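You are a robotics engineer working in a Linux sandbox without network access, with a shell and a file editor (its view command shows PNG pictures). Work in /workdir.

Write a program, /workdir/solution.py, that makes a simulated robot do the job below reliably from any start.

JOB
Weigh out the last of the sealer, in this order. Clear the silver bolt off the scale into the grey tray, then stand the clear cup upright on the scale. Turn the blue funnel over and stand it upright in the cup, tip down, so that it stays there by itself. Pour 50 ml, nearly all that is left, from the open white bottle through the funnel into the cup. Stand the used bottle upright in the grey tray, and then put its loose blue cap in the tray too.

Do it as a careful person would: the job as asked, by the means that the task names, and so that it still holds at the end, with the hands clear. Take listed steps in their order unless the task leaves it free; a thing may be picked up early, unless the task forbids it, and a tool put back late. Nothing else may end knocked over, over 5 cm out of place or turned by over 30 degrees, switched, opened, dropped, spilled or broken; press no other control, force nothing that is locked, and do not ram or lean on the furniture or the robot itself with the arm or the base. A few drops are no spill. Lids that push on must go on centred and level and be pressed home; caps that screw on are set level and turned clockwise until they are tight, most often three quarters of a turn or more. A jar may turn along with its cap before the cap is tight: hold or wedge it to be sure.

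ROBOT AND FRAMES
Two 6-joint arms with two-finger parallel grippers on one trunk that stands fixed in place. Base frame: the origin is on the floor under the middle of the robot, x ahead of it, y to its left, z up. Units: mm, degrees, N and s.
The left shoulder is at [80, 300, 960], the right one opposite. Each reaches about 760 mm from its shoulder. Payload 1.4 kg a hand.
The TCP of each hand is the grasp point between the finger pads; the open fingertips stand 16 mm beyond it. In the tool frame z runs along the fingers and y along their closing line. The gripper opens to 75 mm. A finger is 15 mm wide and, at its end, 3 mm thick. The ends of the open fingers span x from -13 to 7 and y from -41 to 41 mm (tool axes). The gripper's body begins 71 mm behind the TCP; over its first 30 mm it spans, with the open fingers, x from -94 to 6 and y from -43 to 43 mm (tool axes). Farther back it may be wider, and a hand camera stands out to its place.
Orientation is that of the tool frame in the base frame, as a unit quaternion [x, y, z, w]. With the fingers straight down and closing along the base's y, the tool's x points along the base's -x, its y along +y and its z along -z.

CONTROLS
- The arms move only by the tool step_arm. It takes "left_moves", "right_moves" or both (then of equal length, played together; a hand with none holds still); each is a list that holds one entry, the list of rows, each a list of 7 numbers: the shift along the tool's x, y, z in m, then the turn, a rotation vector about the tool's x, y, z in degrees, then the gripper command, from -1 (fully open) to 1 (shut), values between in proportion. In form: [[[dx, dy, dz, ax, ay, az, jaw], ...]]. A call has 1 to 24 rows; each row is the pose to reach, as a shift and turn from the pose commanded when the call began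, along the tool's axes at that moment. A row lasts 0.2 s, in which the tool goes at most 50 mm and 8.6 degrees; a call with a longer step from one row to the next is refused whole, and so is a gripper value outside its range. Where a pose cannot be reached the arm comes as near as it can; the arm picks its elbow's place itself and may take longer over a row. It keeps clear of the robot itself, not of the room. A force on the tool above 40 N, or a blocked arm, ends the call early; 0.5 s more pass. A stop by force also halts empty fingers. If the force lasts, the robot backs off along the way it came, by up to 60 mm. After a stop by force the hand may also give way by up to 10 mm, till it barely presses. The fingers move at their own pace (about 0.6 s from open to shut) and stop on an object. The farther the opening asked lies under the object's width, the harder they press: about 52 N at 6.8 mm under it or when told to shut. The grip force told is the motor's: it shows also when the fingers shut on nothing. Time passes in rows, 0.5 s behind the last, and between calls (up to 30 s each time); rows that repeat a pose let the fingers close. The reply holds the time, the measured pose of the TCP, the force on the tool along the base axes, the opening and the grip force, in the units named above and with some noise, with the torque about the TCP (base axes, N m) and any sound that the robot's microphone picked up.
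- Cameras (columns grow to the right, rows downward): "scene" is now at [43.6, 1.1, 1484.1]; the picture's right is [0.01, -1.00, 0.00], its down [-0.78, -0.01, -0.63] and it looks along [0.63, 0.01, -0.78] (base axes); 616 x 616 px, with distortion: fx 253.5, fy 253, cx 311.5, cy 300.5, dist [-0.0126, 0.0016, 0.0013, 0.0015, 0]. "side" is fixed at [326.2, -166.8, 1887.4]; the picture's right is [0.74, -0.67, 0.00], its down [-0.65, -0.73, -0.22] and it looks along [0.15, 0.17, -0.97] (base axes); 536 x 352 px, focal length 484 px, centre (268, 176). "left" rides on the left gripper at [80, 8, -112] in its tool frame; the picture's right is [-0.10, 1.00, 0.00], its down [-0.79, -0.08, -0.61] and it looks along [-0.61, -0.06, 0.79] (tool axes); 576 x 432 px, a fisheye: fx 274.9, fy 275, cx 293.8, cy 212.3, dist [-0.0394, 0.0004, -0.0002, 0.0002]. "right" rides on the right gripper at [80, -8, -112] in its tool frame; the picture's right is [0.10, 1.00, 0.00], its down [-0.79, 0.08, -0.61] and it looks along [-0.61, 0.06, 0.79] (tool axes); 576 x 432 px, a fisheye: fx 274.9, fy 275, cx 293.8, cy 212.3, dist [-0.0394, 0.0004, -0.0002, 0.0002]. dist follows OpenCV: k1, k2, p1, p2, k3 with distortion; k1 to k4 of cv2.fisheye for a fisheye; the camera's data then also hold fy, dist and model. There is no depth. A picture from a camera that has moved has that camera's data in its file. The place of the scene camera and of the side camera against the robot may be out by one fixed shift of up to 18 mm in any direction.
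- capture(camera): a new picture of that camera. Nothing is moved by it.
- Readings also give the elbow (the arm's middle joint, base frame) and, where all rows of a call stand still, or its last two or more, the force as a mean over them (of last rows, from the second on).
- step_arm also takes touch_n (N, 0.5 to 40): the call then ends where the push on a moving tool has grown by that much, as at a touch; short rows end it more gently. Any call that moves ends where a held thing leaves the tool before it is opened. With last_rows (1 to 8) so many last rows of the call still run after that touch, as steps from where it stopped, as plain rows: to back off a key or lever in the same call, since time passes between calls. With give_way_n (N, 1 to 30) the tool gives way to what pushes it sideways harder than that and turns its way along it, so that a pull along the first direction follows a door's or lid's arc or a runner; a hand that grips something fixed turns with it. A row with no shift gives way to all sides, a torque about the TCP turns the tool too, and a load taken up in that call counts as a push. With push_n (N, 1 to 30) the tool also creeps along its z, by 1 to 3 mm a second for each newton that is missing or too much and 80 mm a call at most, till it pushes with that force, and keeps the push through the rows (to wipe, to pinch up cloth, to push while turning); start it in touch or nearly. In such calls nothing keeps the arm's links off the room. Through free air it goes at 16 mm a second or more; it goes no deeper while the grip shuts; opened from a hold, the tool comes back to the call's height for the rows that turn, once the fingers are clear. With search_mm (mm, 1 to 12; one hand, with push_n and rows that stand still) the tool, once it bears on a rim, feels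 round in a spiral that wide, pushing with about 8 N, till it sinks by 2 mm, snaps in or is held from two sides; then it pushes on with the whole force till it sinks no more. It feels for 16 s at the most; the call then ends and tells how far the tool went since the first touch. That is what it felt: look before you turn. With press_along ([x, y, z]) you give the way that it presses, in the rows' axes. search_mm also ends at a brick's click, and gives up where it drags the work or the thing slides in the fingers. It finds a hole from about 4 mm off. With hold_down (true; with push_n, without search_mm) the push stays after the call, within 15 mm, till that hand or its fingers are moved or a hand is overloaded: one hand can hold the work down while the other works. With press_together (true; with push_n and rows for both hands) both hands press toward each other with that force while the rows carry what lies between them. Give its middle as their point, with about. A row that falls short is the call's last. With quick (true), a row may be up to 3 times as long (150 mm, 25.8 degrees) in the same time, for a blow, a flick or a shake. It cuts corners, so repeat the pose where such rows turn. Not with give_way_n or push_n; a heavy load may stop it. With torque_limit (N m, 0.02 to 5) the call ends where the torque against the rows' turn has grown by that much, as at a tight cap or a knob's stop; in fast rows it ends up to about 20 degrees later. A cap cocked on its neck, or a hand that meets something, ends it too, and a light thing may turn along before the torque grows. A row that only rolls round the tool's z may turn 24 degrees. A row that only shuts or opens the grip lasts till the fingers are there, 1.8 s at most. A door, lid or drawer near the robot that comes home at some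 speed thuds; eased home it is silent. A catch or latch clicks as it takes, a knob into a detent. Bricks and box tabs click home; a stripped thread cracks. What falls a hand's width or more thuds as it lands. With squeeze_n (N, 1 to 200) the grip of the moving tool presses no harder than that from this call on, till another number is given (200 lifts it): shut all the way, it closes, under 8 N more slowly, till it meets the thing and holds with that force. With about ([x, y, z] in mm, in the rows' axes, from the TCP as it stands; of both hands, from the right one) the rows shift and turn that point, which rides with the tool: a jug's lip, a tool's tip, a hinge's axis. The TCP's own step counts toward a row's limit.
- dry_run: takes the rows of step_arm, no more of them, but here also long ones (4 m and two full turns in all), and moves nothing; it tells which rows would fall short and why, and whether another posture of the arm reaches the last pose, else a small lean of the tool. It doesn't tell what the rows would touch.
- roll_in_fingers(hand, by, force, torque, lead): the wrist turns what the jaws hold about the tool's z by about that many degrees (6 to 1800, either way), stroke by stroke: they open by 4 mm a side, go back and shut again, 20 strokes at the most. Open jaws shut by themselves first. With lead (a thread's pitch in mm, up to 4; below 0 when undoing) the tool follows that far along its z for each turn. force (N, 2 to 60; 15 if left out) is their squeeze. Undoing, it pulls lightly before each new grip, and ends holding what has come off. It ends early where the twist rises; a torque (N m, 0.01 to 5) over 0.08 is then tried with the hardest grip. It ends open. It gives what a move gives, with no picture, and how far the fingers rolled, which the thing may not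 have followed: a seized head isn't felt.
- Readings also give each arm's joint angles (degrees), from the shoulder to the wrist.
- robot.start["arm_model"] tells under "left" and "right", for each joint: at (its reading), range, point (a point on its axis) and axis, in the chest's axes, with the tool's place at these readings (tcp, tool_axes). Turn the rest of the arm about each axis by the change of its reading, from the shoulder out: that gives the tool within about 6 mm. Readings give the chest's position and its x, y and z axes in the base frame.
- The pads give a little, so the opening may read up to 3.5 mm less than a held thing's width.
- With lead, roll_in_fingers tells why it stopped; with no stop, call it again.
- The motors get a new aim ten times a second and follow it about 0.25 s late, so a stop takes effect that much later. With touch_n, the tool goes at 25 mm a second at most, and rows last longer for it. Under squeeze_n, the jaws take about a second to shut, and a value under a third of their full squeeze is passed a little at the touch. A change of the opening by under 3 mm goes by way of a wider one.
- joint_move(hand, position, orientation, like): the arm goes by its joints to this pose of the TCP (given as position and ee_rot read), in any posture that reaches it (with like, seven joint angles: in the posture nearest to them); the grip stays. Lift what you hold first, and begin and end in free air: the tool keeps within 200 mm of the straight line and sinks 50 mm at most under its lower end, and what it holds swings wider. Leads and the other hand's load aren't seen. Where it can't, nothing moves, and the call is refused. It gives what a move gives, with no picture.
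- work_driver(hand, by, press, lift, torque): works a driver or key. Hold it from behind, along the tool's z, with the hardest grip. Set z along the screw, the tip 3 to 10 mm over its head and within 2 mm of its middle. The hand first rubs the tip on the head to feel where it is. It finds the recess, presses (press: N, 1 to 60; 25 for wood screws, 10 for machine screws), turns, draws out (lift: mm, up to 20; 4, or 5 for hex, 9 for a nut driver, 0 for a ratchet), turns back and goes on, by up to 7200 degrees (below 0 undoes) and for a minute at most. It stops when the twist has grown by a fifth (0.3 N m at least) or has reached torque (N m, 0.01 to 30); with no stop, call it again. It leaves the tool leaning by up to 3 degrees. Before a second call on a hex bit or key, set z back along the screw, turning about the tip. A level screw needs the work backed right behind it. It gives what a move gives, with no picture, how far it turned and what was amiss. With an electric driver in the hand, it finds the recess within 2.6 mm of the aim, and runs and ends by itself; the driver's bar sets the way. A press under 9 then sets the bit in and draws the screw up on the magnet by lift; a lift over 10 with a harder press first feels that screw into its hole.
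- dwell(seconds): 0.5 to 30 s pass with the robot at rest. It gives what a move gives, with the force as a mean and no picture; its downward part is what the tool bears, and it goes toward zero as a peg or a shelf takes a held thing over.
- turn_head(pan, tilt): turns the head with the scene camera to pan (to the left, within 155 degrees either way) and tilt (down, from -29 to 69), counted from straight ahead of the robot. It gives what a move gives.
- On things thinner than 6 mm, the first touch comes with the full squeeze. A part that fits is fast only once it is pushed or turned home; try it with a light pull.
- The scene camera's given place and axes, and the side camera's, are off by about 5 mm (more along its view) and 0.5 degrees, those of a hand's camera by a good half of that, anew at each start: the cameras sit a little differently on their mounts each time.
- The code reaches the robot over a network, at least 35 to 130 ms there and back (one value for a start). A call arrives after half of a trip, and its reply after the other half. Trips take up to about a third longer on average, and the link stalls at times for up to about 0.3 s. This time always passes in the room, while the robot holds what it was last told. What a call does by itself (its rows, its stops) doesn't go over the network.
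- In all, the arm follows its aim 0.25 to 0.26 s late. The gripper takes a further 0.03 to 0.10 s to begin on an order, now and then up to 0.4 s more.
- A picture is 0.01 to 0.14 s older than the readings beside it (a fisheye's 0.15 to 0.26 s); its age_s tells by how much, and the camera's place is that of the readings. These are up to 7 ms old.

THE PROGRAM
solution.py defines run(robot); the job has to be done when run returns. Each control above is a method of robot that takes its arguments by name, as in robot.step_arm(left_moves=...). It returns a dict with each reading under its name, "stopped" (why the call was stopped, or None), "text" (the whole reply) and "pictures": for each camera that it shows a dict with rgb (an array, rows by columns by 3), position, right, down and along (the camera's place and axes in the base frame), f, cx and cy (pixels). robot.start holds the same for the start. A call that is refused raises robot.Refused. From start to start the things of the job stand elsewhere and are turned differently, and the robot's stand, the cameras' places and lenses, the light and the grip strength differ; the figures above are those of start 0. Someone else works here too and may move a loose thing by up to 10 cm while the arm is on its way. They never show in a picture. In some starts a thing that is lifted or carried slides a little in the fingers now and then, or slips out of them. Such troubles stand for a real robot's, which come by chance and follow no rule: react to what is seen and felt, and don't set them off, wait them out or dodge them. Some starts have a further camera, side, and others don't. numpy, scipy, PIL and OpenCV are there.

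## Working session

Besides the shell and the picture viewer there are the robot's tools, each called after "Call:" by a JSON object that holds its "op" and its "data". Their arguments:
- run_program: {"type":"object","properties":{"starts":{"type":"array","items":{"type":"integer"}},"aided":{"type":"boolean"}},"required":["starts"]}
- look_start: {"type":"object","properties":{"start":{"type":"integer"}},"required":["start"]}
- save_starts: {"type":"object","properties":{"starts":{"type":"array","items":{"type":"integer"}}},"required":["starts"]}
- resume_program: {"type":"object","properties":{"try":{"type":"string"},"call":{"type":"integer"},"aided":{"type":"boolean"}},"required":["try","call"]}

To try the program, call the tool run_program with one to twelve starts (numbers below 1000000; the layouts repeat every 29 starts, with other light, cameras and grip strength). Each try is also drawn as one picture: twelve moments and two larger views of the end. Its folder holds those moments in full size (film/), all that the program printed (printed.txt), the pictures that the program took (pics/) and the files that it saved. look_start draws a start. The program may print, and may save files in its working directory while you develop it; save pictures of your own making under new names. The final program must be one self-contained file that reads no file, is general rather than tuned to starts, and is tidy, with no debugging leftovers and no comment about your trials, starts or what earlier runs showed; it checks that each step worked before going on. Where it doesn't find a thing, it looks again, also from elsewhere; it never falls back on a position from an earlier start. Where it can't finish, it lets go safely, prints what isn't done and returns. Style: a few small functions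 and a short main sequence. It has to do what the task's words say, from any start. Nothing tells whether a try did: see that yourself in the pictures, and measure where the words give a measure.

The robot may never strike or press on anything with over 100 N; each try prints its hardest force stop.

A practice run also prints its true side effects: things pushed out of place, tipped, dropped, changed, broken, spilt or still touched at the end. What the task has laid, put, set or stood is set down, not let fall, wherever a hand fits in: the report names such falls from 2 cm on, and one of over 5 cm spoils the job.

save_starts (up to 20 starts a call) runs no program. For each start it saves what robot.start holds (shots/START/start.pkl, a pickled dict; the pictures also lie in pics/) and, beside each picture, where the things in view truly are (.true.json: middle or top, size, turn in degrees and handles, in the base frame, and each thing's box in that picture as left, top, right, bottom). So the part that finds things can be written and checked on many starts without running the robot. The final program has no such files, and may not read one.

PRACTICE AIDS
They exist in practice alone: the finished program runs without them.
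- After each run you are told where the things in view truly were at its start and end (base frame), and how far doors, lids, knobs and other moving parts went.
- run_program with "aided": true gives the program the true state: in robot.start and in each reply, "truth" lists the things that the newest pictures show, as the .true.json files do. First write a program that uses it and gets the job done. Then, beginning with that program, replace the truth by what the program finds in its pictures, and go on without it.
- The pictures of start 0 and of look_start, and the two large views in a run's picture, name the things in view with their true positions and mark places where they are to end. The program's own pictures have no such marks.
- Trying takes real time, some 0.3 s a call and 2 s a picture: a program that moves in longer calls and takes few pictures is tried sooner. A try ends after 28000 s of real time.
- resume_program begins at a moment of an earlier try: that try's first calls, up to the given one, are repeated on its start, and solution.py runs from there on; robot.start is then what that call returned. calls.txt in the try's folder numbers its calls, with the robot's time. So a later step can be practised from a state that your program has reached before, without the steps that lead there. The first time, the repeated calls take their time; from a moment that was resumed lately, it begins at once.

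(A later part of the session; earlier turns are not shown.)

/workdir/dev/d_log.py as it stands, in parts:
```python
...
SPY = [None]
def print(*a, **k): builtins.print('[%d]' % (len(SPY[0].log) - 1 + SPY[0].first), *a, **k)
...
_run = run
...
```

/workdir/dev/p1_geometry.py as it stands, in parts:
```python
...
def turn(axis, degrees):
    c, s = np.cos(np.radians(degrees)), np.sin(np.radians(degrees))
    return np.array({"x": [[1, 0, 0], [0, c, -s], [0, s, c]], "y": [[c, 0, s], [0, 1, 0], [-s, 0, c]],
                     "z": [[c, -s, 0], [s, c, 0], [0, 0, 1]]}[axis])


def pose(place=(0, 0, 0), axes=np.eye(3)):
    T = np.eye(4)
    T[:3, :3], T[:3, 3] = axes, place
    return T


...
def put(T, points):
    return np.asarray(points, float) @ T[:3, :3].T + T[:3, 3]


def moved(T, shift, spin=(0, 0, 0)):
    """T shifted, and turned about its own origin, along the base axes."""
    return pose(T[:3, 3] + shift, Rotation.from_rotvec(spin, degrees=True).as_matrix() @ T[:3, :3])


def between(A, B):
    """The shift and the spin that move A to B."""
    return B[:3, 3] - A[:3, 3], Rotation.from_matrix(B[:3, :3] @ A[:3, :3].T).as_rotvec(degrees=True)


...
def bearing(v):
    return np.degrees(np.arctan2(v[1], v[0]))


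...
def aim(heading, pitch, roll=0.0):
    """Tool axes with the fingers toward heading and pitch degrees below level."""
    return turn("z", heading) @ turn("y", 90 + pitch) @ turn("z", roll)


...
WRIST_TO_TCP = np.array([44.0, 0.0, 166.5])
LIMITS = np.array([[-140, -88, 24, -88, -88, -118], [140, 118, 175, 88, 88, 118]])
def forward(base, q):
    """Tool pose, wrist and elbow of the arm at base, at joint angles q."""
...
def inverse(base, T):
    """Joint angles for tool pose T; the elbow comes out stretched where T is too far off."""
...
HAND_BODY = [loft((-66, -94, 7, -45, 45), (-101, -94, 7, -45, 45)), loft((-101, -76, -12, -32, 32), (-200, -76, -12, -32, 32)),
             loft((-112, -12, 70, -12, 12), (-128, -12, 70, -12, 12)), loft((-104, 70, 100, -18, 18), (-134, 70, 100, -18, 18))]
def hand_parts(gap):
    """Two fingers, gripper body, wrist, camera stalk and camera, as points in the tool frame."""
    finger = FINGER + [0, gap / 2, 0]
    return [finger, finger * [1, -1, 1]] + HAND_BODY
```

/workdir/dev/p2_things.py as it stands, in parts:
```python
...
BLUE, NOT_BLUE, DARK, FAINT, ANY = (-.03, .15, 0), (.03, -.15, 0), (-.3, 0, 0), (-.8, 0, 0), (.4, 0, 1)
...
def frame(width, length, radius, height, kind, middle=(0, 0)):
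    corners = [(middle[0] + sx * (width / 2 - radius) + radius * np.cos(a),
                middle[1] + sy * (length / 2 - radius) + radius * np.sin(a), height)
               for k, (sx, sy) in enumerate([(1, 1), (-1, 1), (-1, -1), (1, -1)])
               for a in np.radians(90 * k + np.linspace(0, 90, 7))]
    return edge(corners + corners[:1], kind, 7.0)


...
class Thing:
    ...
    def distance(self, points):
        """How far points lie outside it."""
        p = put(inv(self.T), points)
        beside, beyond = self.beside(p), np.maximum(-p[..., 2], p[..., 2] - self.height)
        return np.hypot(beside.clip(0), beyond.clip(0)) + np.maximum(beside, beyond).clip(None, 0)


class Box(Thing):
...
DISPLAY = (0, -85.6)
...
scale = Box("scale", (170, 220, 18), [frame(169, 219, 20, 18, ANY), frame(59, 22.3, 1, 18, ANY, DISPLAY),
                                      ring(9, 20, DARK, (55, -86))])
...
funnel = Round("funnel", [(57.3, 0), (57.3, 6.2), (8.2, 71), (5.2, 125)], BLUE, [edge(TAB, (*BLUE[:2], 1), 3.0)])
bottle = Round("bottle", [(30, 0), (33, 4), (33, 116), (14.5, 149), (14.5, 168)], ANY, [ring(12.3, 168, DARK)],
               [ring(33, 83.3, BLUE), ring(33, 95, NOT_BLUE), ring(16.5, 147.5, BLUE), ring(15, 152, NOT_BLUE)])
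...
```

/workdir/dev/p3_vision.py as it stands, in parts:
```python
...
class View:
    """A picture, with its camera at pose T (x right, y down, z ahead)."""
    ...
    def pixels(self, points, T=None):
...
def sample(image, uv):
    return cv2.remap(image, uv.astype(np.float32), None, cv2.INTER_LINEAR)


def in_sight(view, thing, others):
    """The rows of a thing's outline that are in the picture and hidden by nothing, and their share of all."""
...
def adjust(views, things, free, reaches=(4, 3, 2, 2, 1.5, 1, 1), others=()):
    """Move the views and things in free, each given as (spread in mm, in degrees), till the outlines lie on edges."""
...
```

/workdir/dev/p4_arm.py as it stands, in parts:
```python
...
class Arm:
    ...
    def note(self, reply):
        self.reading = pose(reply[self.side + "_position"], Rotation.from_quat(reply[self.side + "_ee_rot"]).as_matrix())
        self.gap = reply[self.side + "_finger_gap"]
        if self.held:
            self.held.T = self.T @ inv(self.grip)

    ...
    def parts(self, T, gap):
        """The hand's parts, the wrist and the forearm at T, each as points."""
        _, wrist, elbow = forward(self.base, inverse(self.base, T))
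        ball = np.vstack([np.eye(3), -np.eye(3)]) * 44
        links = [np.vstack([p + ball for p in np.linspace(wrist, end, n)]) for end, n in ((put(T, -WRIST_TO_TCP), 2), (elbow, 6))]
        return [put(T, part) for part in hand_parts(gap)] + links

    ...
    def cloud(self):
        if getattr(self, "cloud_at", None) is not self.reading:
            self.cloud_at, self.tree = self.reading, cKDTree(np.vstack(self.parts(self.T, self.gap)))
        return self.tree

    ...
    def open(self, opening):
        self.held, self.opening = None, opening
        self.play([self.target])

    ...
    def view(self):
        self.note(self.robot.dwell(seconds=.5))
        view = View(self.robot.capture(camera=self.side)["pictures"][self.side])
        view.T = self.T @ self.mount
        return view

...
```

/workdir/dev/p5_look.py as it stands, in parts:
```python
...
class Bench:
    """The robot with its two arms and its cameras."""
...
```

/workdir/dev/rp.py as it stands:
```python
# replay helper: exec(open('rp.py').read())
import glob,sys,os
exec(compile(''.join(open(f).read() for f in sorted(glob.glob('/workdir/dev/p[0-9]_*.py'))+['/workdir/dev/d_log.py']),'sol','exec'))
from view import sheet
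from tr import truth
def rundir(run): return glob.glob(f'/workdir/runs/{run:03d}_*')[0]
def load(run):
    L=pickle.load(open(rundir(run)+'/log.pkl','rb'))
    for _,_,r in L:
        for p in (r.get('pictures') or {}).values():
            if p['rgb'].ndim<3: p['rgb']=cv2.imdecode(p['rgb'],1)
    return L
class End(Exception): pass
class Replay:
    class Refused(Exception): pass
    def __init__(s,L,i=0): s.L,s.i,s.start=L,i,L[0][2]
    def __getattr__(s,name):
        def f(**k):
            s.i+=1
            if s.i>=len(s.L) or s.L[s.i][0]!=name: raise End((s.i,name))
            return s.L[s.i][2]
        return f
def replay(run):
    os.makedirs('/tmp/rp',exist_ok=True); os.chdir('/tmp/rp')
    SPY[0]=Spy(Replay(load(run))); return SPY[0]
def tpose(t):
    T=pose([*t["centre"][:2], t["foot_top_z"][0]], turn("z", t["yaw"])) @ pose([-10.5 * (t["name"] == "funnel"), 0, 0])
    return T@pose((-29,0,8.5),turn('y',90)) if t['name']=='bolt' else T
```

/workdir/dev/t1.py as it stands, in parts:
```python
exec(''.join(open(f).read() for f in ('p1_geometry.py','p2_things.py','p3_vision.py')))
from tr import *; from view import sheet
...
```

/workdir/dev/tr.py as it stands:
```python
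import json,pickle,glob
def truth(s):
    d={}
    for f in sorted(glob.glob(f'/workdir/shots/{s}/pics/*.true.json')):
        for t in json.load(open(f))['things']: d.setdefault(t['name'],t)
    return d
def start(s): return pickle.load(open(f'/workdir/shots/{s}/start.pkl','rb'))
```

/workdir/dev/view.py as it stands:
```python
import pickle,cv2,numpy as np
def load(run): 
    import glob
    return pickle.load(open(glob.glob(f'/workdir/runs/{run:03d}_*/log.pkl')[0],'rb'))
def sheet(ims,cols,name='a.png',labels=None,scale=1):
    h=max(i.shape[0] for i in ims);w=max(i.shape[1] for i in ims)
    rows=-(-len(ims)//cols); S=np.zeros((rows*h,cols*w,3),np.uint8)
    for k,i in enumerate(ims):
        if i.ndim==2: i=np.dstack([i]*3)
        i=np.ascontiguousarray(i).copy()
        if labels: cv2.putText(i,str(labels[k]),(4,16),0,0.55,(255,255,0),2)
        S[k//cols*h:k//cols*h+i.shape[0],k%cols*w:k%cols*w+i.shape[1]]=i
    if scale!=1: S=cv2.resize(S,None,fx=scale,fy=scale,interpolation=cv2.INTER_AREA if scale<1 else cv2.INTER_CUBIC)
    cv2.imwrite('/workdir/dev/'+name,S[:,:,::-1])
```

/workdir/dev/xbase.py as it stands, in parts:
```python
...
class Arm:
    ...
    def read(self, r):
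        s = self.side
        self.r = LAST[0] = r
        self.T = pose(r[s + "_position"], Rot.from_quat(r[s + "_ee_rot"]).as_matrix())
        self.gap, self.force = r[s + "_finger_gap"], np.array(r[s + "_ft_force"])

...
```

View /workdir/dev/a.png

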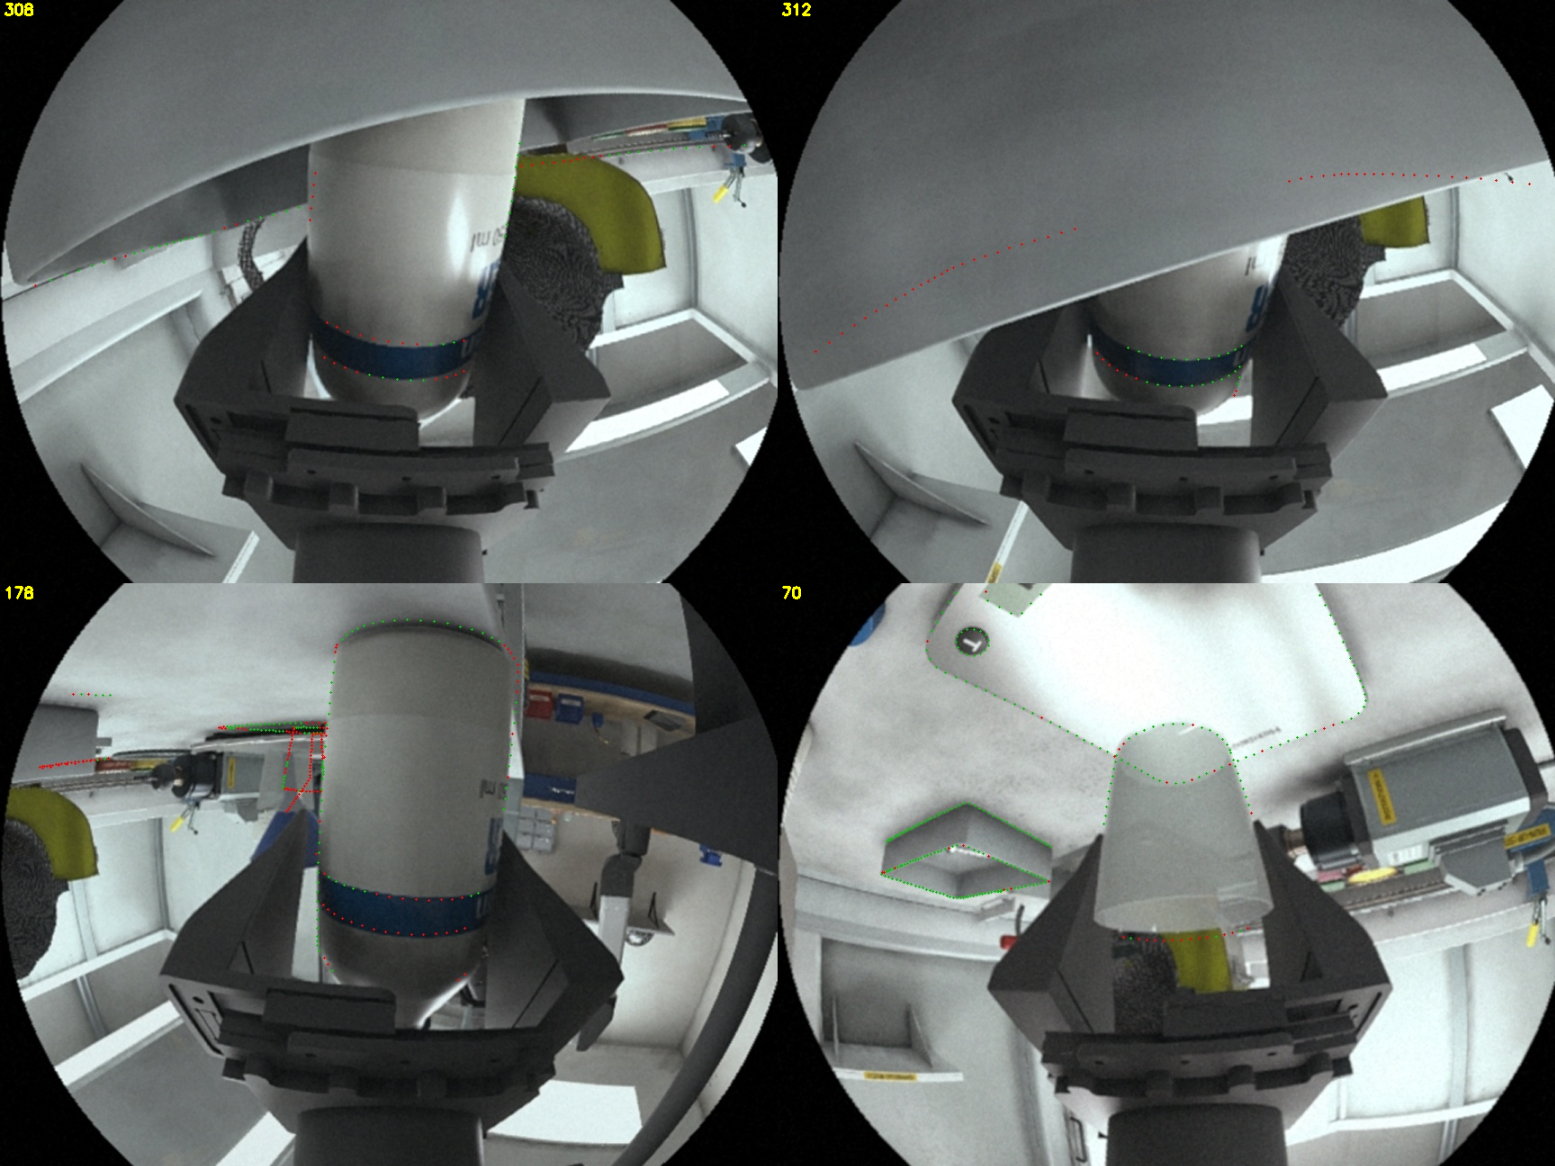

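```bash
cd /workdir/dev; cat > r3.py <<'E'
exec(open('rp.py').read())
L=load(int(sys.argv[1])); print=builtins.print
b=Bench(Replay(L))
np.set_printoptions(precision=2)
D=[]
prev={a:inverse(a.base,a.reading) for a in b.arms}
for i,(n,k,r) in enumerate(L[:265]):
    if n!='step_arm': continue
    for a in b.arms:
        a.note(r)
        if a.side+'_moves' in k:
            row=np.array(k[a.side+'_moves'][0][-1]); a.told=a.told@moved(np.eye(4),row[:3]*1000,row[3:6])
            q=inverse(a.base,a.reading); qc=inverse(a.base,a.told); D.append((qc-q,q-prev[a],len(k[a.side+'_moves'][0]),a.side=='left')); 
            if 9<=i<34 or 166<=i<188: print(i,D[-1][2],'lag',qc-q,'moved',q-prev[a],between(a.reading,a.told)[0].round(1))
            prev[a]=q
print('dist',b.left.cloud().query(np.vstack(b.right.parts(b.right.T,65)))[0].min(), [round(b.left.cloud().query(p)[0].min()) for p in b.right.parts(b.right.T,65)],[round(b.right.cloud().query(p)[0].min()) for p in b.left.parts(b.left.T,45)])
for a in b.arms: a.note(L[123][2])
print('handover',[round(b.left.cloud().query(p)[0].min()) for p in b.right.parts(b.right.T,36)])
lag=np.array([d[0] for d in D]); mv=np.array([d[1] for d in D]); n=np.array([d[2] for d in D]); le=np.array([d[3] for d in D])
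for s in (le,~le):
  for j in range(6):
    p,m=s&(mv[:,j]>.08)&(n<12),s&(mv[:,j]<-.08)&(n<12)
    print(j,'+ %.2f %.2f  - %.2f %.2f'%(np.median(lag[p,j]),lag[p,j].std(),np.median(lag[m,j]),lag[m,j].std()),p.sum(),m.sum())
E
python3 r3.py 6
```

```text
9 14 lag [ 0.25  0.59 -0.62 -0.03  0.69  0.47] moved [ 46.91  44.45  -1.84 -50.91  48.01  75.35] [ 1.9  1.9 -0.9]
12 3 lag [-0.04  0.58  0.22 -0.26  0.03 -0.3 ] moved [-0.02  0.59 -0.18 -2.91  0.07 -1.37] [-0.8 -1.3 -5.8]
13 1 lag [-0.    0.58  0.27 -0.1   0.03 -0.2 ] moved [-0.07  0.52  0.12 -0.38  0.03 -0.38] [-1.7 -1.4 -6.5]
14 1 lag [ 0.05  0.62 -0.08  0.19  0.11 -0.07] moved [-0.02  0.01  0.43 -0.18 -0.08 -0.06] [-1.2 -0.7 -5.2]
15 1 lag [ 0.02  0.63 -0.37  0.45  0.14 -0.02] moved [ 0.07  0.03 -0.    0.01  0.04  0.07] [-0.6 -0.7 -3.9]
16 1 lag [ 0.02  0.6  -0.61  0.34  0.14 -0.01] moved [-0.03  0.04 -0.06  0.38  0.04  0.04] [ 0.8  0.4 -2.1]
17 1 lag [ 0.05  0.44 -0.44 -0.01  0.15  0.03] moved [-0.02  0.14 -0.42  0.28 -0.01 -0.02] [ 1.3  0.9 -1.1]
20 5 lag [-0.28  0.73 -0.53 -0.62 -0.49 -0.52] moved [-1.88  5.54 -3.49 -2.79 -0.96 -2.13] [ 3.7  0.4 -2.7]
21 1 lag [-0.23  0.67 -0.29 -0.3  -0.33 -0.33] moved [-0.34  0.18 -0.13 -1.23 -0.74 -0.63] [ 1.6 -0.6 -4. ]
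22 1 lag [-0.21  0.52 -0.06 -0.1  -0.16 -0.15] moved [ 0.01  0.08  0.03 -0.03 -0.08 -0.07] [ 0.3 -1.7 -4.3]
23 1 lag [-0.11  0.43  0.15 -0.08 -0.03 -0.04] moved [-0.08 -0.05  0.02  0.18  0.03  0.07] [-0.8 -1.7 -4.7]
24 1 lag [-0.06  0.4   0.12  0.16  0.12  0.15] moved [ 0.04 -0.05  0.24 -0.2  -0.01 -0.08] [-1.4 -1.8 -4.5]
27 3 lag [-0.17  0.07  0.68 -0.26  0.03 -0.11] moved [-0.03  0.03  0.02 -0.14  0.07  0.05] [-1.8 -3.1 -4.1]
28 1 lag [-0.23 -0.2   1.03 -0.23  0.04 -0.13] moved [ 0.02 -0.06  0.14 -0.17  0.06 -0.02] [-2.8 -4.5 -3.7]
29 1 lag [-0.24 -0.11  0.63  0.59  0.24 -0.07] moved [-0.05 -0.38  0.77 -0.82 -0.19 -0.09] [-3.4 -5.6 -3.7]
30 1 lag [-0.36 -0.11  0.39  1.26  0.04 -0.25] moved [ 0.1   0.06 -0.07  0.06  0.39  0.24] [-4.2 -6.7 -3.6]
31 1 lag [-0.36 -0.06  0.07  1.98  0.21 -0.04] moved [-0.1  -0.04  0.06 -0.05 -0.33 -0.38] [-4.9 -7.6 -3.4]
32 1 lag [-0.39 -0.08  0.11  1.68  0.07  0.04] moved [ 0.02  0.07 -0.35  1.01  0.26  0.1 ] [-4.1 -7.  -2.9]
33 1 lag [-0.35  0.01  0.19  1.15  0.24 -0.17] moved [-0.05 -0.09 -0.08  0.53 -0.17  0.21] [-3.  -6.5 -3.1]
166 3 lag [ 0.25  0.08 -0.06  0.01  0.51 -0.24] moved [ 0.97  2.62 -0.29 -0.12  0.68 -1.49] [-0.4  0.  -1.2]
167 1 lag [ 0.15  0.07 -0.08  0.08  0.28 -0.67] moved [ 0.33  0.08 -0.02 -0.1   0.69  0.23] [ 0.1 -0.1 -0.6]
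170 6 lag [ 0.19 -0.01  0.47 -0.53  0.3   0.22] moved [ 14.74  -0.18   5.88 -30.69   1.16  27.08] [-1.5  0.6 -2.1]
171 1 lag [ 0.22 -0.23  0.93 -1.24  0.28  1.02] moved [-0.05  0.01  0.18 -0.27 -0.07  0.02] [-2.3  1.  -2.6]
172 1 lag [ 0.12 -0.27  0.44 -0.61  0.12  0.36] moved [ 0.12 -0.18  0.96 -1.38  0.13  1.46] [-0.8  0.5 -0.6]
173 1 lag [ 0.   -0.34  0.05 -0.06 -0.04 -0.21] moved [ 0.03 -0.02  0.02 -0.06  0.01  0.06] [ 0.5 -0.1  1.1]
174 1 lag [ 0.08 -0.39 -0.33 -0.08 -0.1   0.24] moved [-0.19  0.   -0.02  0.57 -0.1  -1.01] [ 2.5 -0.1  3. ]
175 1 lag [ 0.15 -0.46 -0.39  0.05 -0.06  0.1 ] moved [-0.02  0.02 -0.33 -0.11 -0.1   0.49] [2.5 0.1 3.3]
179 3 lag [ 0.13  0.03 -0.55  0.29  0.22 -0.19] moved [ 2.06 -0.84 -0.51  0.3   2.01  1.97] [ 2.3 -0.4  1.4]
180 1 lag [ 0.16 -0.25  0.05 -0.02  0.49  0.1 ] moved [ 0.04  0.65 -0.81  0.58 -0.02 -0.59] [-0.  -0.3 -0.3]
181 1 lag [ 0.26 -0.46  0.45 -0.38  0.61  0.4 ] moved [-0.06 -0.01  0.1   0.12  0.16 -0.07] [-1.3  0.1 -1.2]
182 1 lag [ 0.3  -0.73  0.92 -0.82  0.74  0.78] moved [ 0.05  0.06 -0.05  0.1   0.01 -0.09] [-2.6  0.4 -2. ]
183 1 lag [ 0.17 -0.33  0.1   0.13  0.49 -0.05] moved [ 0.17 -0.66  1.27 -1.37  0.37  1.19] [-0.6 -0.2 -0.4]
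184 1 lag [ 0.12 -0.28  0.14 -0.79  0.29  0.51] moved [-0.08  0.27 -0.71  1.72 -0.02 -1.26] [ 1.6 -0.4  0.4]
185 1 lag [-0.05 -0.08  0.01 -0.26  0.22 -0.02] moved [ 0.17 -0.2   0.13 -0.53  0.07  0.52] [ 1.  -0.9 -0. ]
187 5 lag [-0.12 -0.83 -0.28 -0.28 -0.45 -0.1 ] moved [ 0.07 -4.57 -3.74  9.37  0.67  0.08] [ 3.4 -0.3  5.4]
dist 44.60645601029352 [97, 145, 72, 45, 127, 180, 71, 104] [89, 99, 64, 45, 116, 193, 59, 75]
handover [72, 73, 96, 131, 103, 85, 161, 220]
0 + -0.09 0.08  - -0.15 0.13 10 16
1 + 0.47 0.28  - -0.50 0.40 16 9
2 + 0.35 0.30  - -0.26 0.50 14 15
3 + -0.02 0.40  - -0.49 0.32 16 17
4 + 0.08 0.27  - -0.26 0.32 12 11
5 + 0.01 0.16  - -0.07 0.23 9 11
0 + 0.21 0.16  - -0.17 0.17 23 17
1 + 0.28 0.31  - -0.34 0.46 30 16
2 + 0.47 0.39  - -0.20 0.33 33 22
3 + 0.16 0.77  - -0.37 0.67 20 44
4 + 0.49 0.62  - -0.10 0.31 27 22
5 + 0.01 0.34  - -0.24 0.37 20 33
```

```bash
cd /workdir/dev; cat > r4.py <<'E'
exec(open('rp.py').read())
VS={}
def report(view,tag): VS[len(SPY[0].log)-1]=(view.lens,view.T,view.open,scale.T)
L=load(6)
sp=replay(6); print=lambda *a,**k:None
try: _run(sp)
except Exception as e: builtins.print(repr(e))
pickle.dump(VS,open('/workdir/dev/views6.pkl','wb'))
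builtins.print(list(VS))
E
OMP_NUM_THREADS=1 python3 r4.py
cat > r5.py <<'E'
exec(open('rp.py').read()); print=builtins.print
VS=pickle.load(open('views6.pkl','rb')); ims=[];lab=[];R={}
for n,(lens,T,op,S) in VS.items():
    v=View(lens); v.T,v.open,scale.T=T,op,S
    disp=Box('d',(0,0,0),[frame(59,22.3,1,18,ANY,DISPLAY)]*3); disp.T=S
    if in_sight(v,disp,[])[1]<.9: continue
    adjust([v],[disp],{disp:((2,2,0),(0,0,1))},(1.5,1,1))
    y,x=np.mgrid[14:-14:-1/6,-33:33:1/6]
    im=sample(lens['rgb'],v.pixels(put(disp.T,np.dstack([x+DISPLAY[0],y+DISPLAY[1],18+0*x])))); ims.append(im); lab.append(n); R[n]=im
sheet(ims,4,labels=lab); pickle.dump(R,open('rect6.pkl','wb'))
E
python3 r5.py
```

```text
Trouble('no room or no reach to put the bottle down')
[11, 19, 26, 38, 46, 51, 55, 62, 70, 79, 85, 89, 94, 99, 111, 114, 120, 124, 130, 134, 140, 144, 153, 158, 165, 169, 178, 189, 193, 197, 217, 256, 301, 308, 312]
```

View /workdir/dev/a.png

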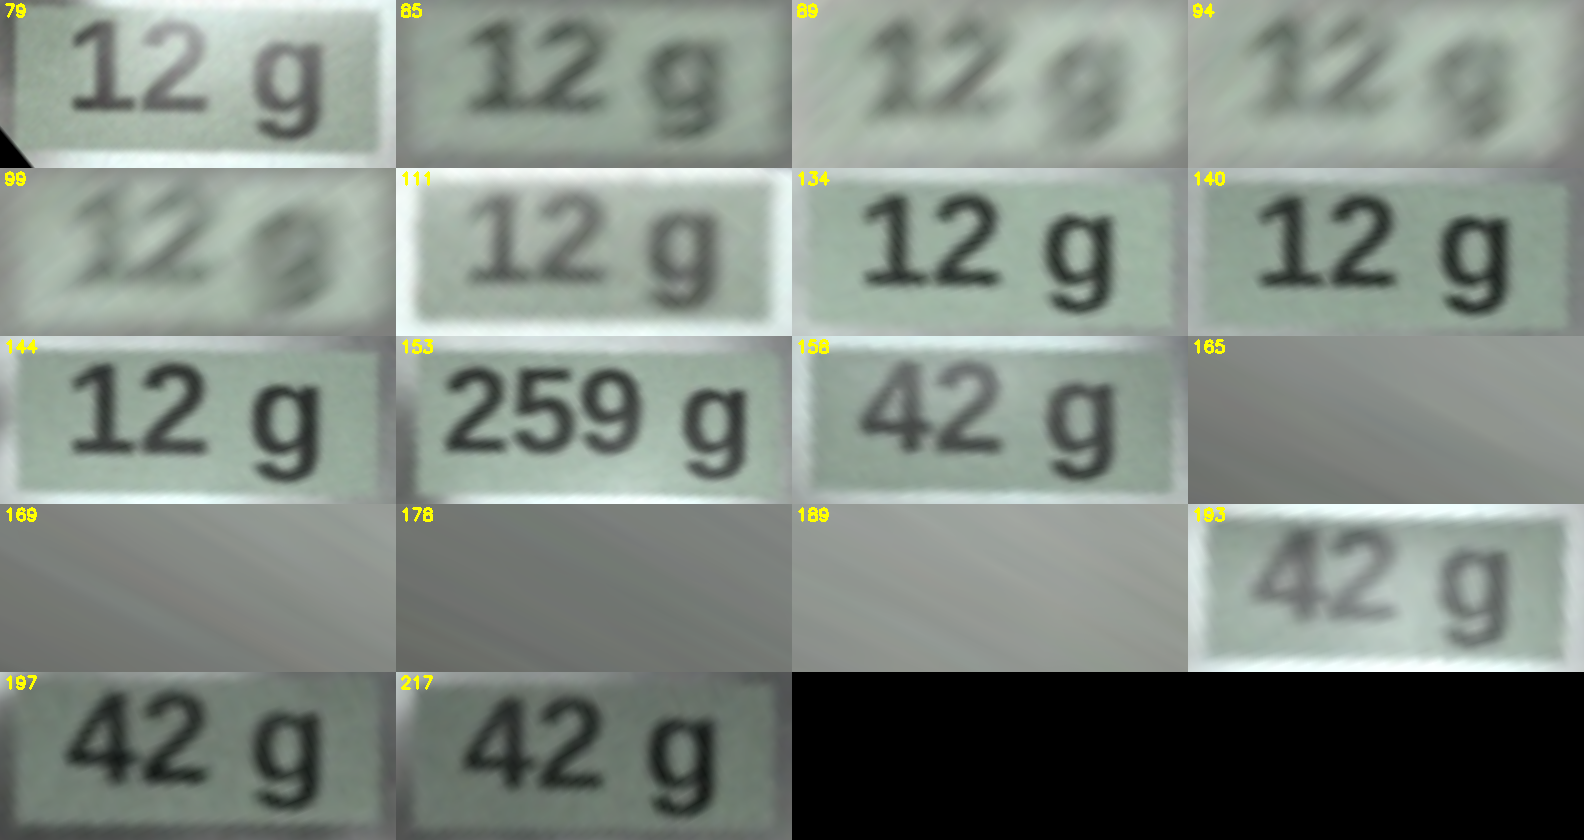

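```bash
cd /workdir/dev; cat > k1.py <<'E'
exec(''.join(open(f).read() for f in ('p1_geometry.py','p2_things.py')))
np.set_printoptions(precision=0,suppress=True,linewidth=200)
LB,RB=np.array([60,300,960.]),np.array([60,-300,960.])
def slack(b,T):
    q=inverse(b,T); return min((q-LIMITS[0]).min(),(LIMITS[1]-q).min())
def cloud(b,T,gap):
    _,w,e=forward(b,inverse(b,T)); ball=np.vstack([np.eye(3),-np.eye(3)])*44
    return np.vstack([put(T,np.vstack(hand_parts(gap)))]+[p+ball for p in [put(T,-WRIST_TO_TCP),*np.linspace(w,e,5)]])
for pitch,h in ((20,85),(22,75),(26,75),(26,65),(32,65)):
  G=pose((0,0,h),aim(0,pitch))
  print('pitch',pitch,h,'cam',put(G,HAND_BODY[3])[:,2].min().round(),'pick slack',[int(slack(RB,pose((60+r,-300,800))@G)) for r in (170,200,250,350,500,620)])
  for c in ((525,-10),(575,40),(625,40),(625,90)):
    funnel.T=pose((*c,945),turn('x',180)); res=[]
    rad=bearing(np.array(c)-RB[:2])
    for psi,sg in product(range(30,151,10),range(-130,-29,10)):
        hs=[];sl=[]
        for t in (80,92,105,116):
            R=turn('z',rad+psi)@turn('y',t)@turn('z',sg)
            for up in range(10,120,5):
                B=pose(np.array([*c,945+up])-R@[0,0,168],R); T=B@G
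                if funnel.distance(np.vstack([cloud(RB,T,66),put(B,bottle.skin)])).min()>12: break
            hs.append(up); sl.append(slack(RB,T))
            if sl[-1]<-5: break
        res.append((min(min(sl),10)*5-max(hs[-3:]),psi,sg,hs,np.array(sl),inverse(RB,T)))
    res.sort(key=lambda x:-x[0]); print('  ',c,*res[0][1:])
E
OMP_NUM_THREADS=1 python3 k1.py; fc-list 2>/dev/null | head -3
```

```text
pitch 20 85 cam 27.0 pick slack [-36, -16, -7, 9, 44, 59]
   (525, -10) 60 -50 [60, 45, 40, 40] [50. 41. 31. 23.] [ 44.  47.  60.  52.  65. -65.]
   (575, 40) 70 -50 [60, 45, 40, 40] [28. 26. 23. 21.] [ 43.  56.  45.  37.  58. -88.]
   (625, 40) 70 -60 [60, 50, 50, 50] [20. 19. 18. 18.] [  40.   60.   44.   16.   57. -100.]
   (625, 90) 70 -70 [65, 60, 55, 55] [18. 19. 20.  8.] [  42.   63.   46.   -6.   54. -110.]
pitch 22 75 cam 21.0 pick slack [-35, -13, -7, 10, 46, 61]
   (525, -10) 60 -50 [60, 45, 40, 40] [49. 40. 30. 21.] [ 43.  46.  60.  52.  67. -65.]
   (575, 40) 70 -50 [60, 45, 40, 40] [28. 26. 23. 22.] [ 42.  56.  46.  36.  60. -88.]
   (625, 40) 70 -60 [60, 50, 45, 45] [20. 19. 19. 17.] [  39.   60.   45.   13.   59. -101.]
   (625, 90) 130 -90 [80, 70, 70, 70] [25. 27. 17.  9.] [  27.   68.   51.  -39.  -28. -109.]
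pitch 26 75 cam 31.0 pick slack [-22, -5, -3, 13, 49, 65]
   (525, -10) 60 -50 [60, 45, 40, 45] [44. 36. 26. 18.] [ 43.  51.  52.  61.  70. -60.]
   (575, 40) 70 -50 [60, 45, 40, 45] [20. 18. 16. 16.] [ 42.  60.  40.  39.  64. -88.]
   (625, 40) 60 -70 [65, 60, 60, 55] [10. 10. 15. 10.] [  40.   64.   46.   -5.   71. -108.]
   (625, 90) 140 -90 [80, 70, 70, 70] [12. 16. 16. 12.] [  26.   75.   38.  -36.  -34. -106.]
pitch 26 65 cam 21.0 pick slack [-27, -7, -5, 13, 48, 66]
   (525, -10) 60 -50 [60, 45, 40, 40] [46. 37. 26. 18.] [ 42.  48.  57.  57.  70. -62.]
   (575, 40) 70 -50 [60, 45, 40, 40] [24. 22. 20. 21.] [ 42.  57.  45.  35.  64. -89.]
   (625, 40) 70 -60 [60, 55, 50, 45] [13. 12. 14. 15.] [  38.   62.   44.   11.   62. -103.]
   (625, 90) 130 -90 [80, 70, 70, 65] [21. 23. 17.  9.] [  27.   70.   47.  -39.  -23. -109.]
pitch 32 65 cam 35.0 pick slack [-8, -3, 0, 18, 54, 58]
   (525, -10) 70 -40 [60, 45, 40, 40] [34. 33. 29. 19.] [ 41.  53.  48.  62.  69. -69.]
   (575, 40) 80 -50 [60, 50, 45, 45] [22. 25. 27. 12.] [  41.   52.   59.   11.   61. -106.]
   (625, 40) 140 -90 [80, 70, 70, 70] [30. 27. 19. 13.] [  23.   67.   55.  -47.  -28. -105.]
   (625, 90) 130 -90 [80, 70, 70, 70] [21. 24. 17.  9.] [  29.   71.   47.  -41.  -16. -109.]
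```

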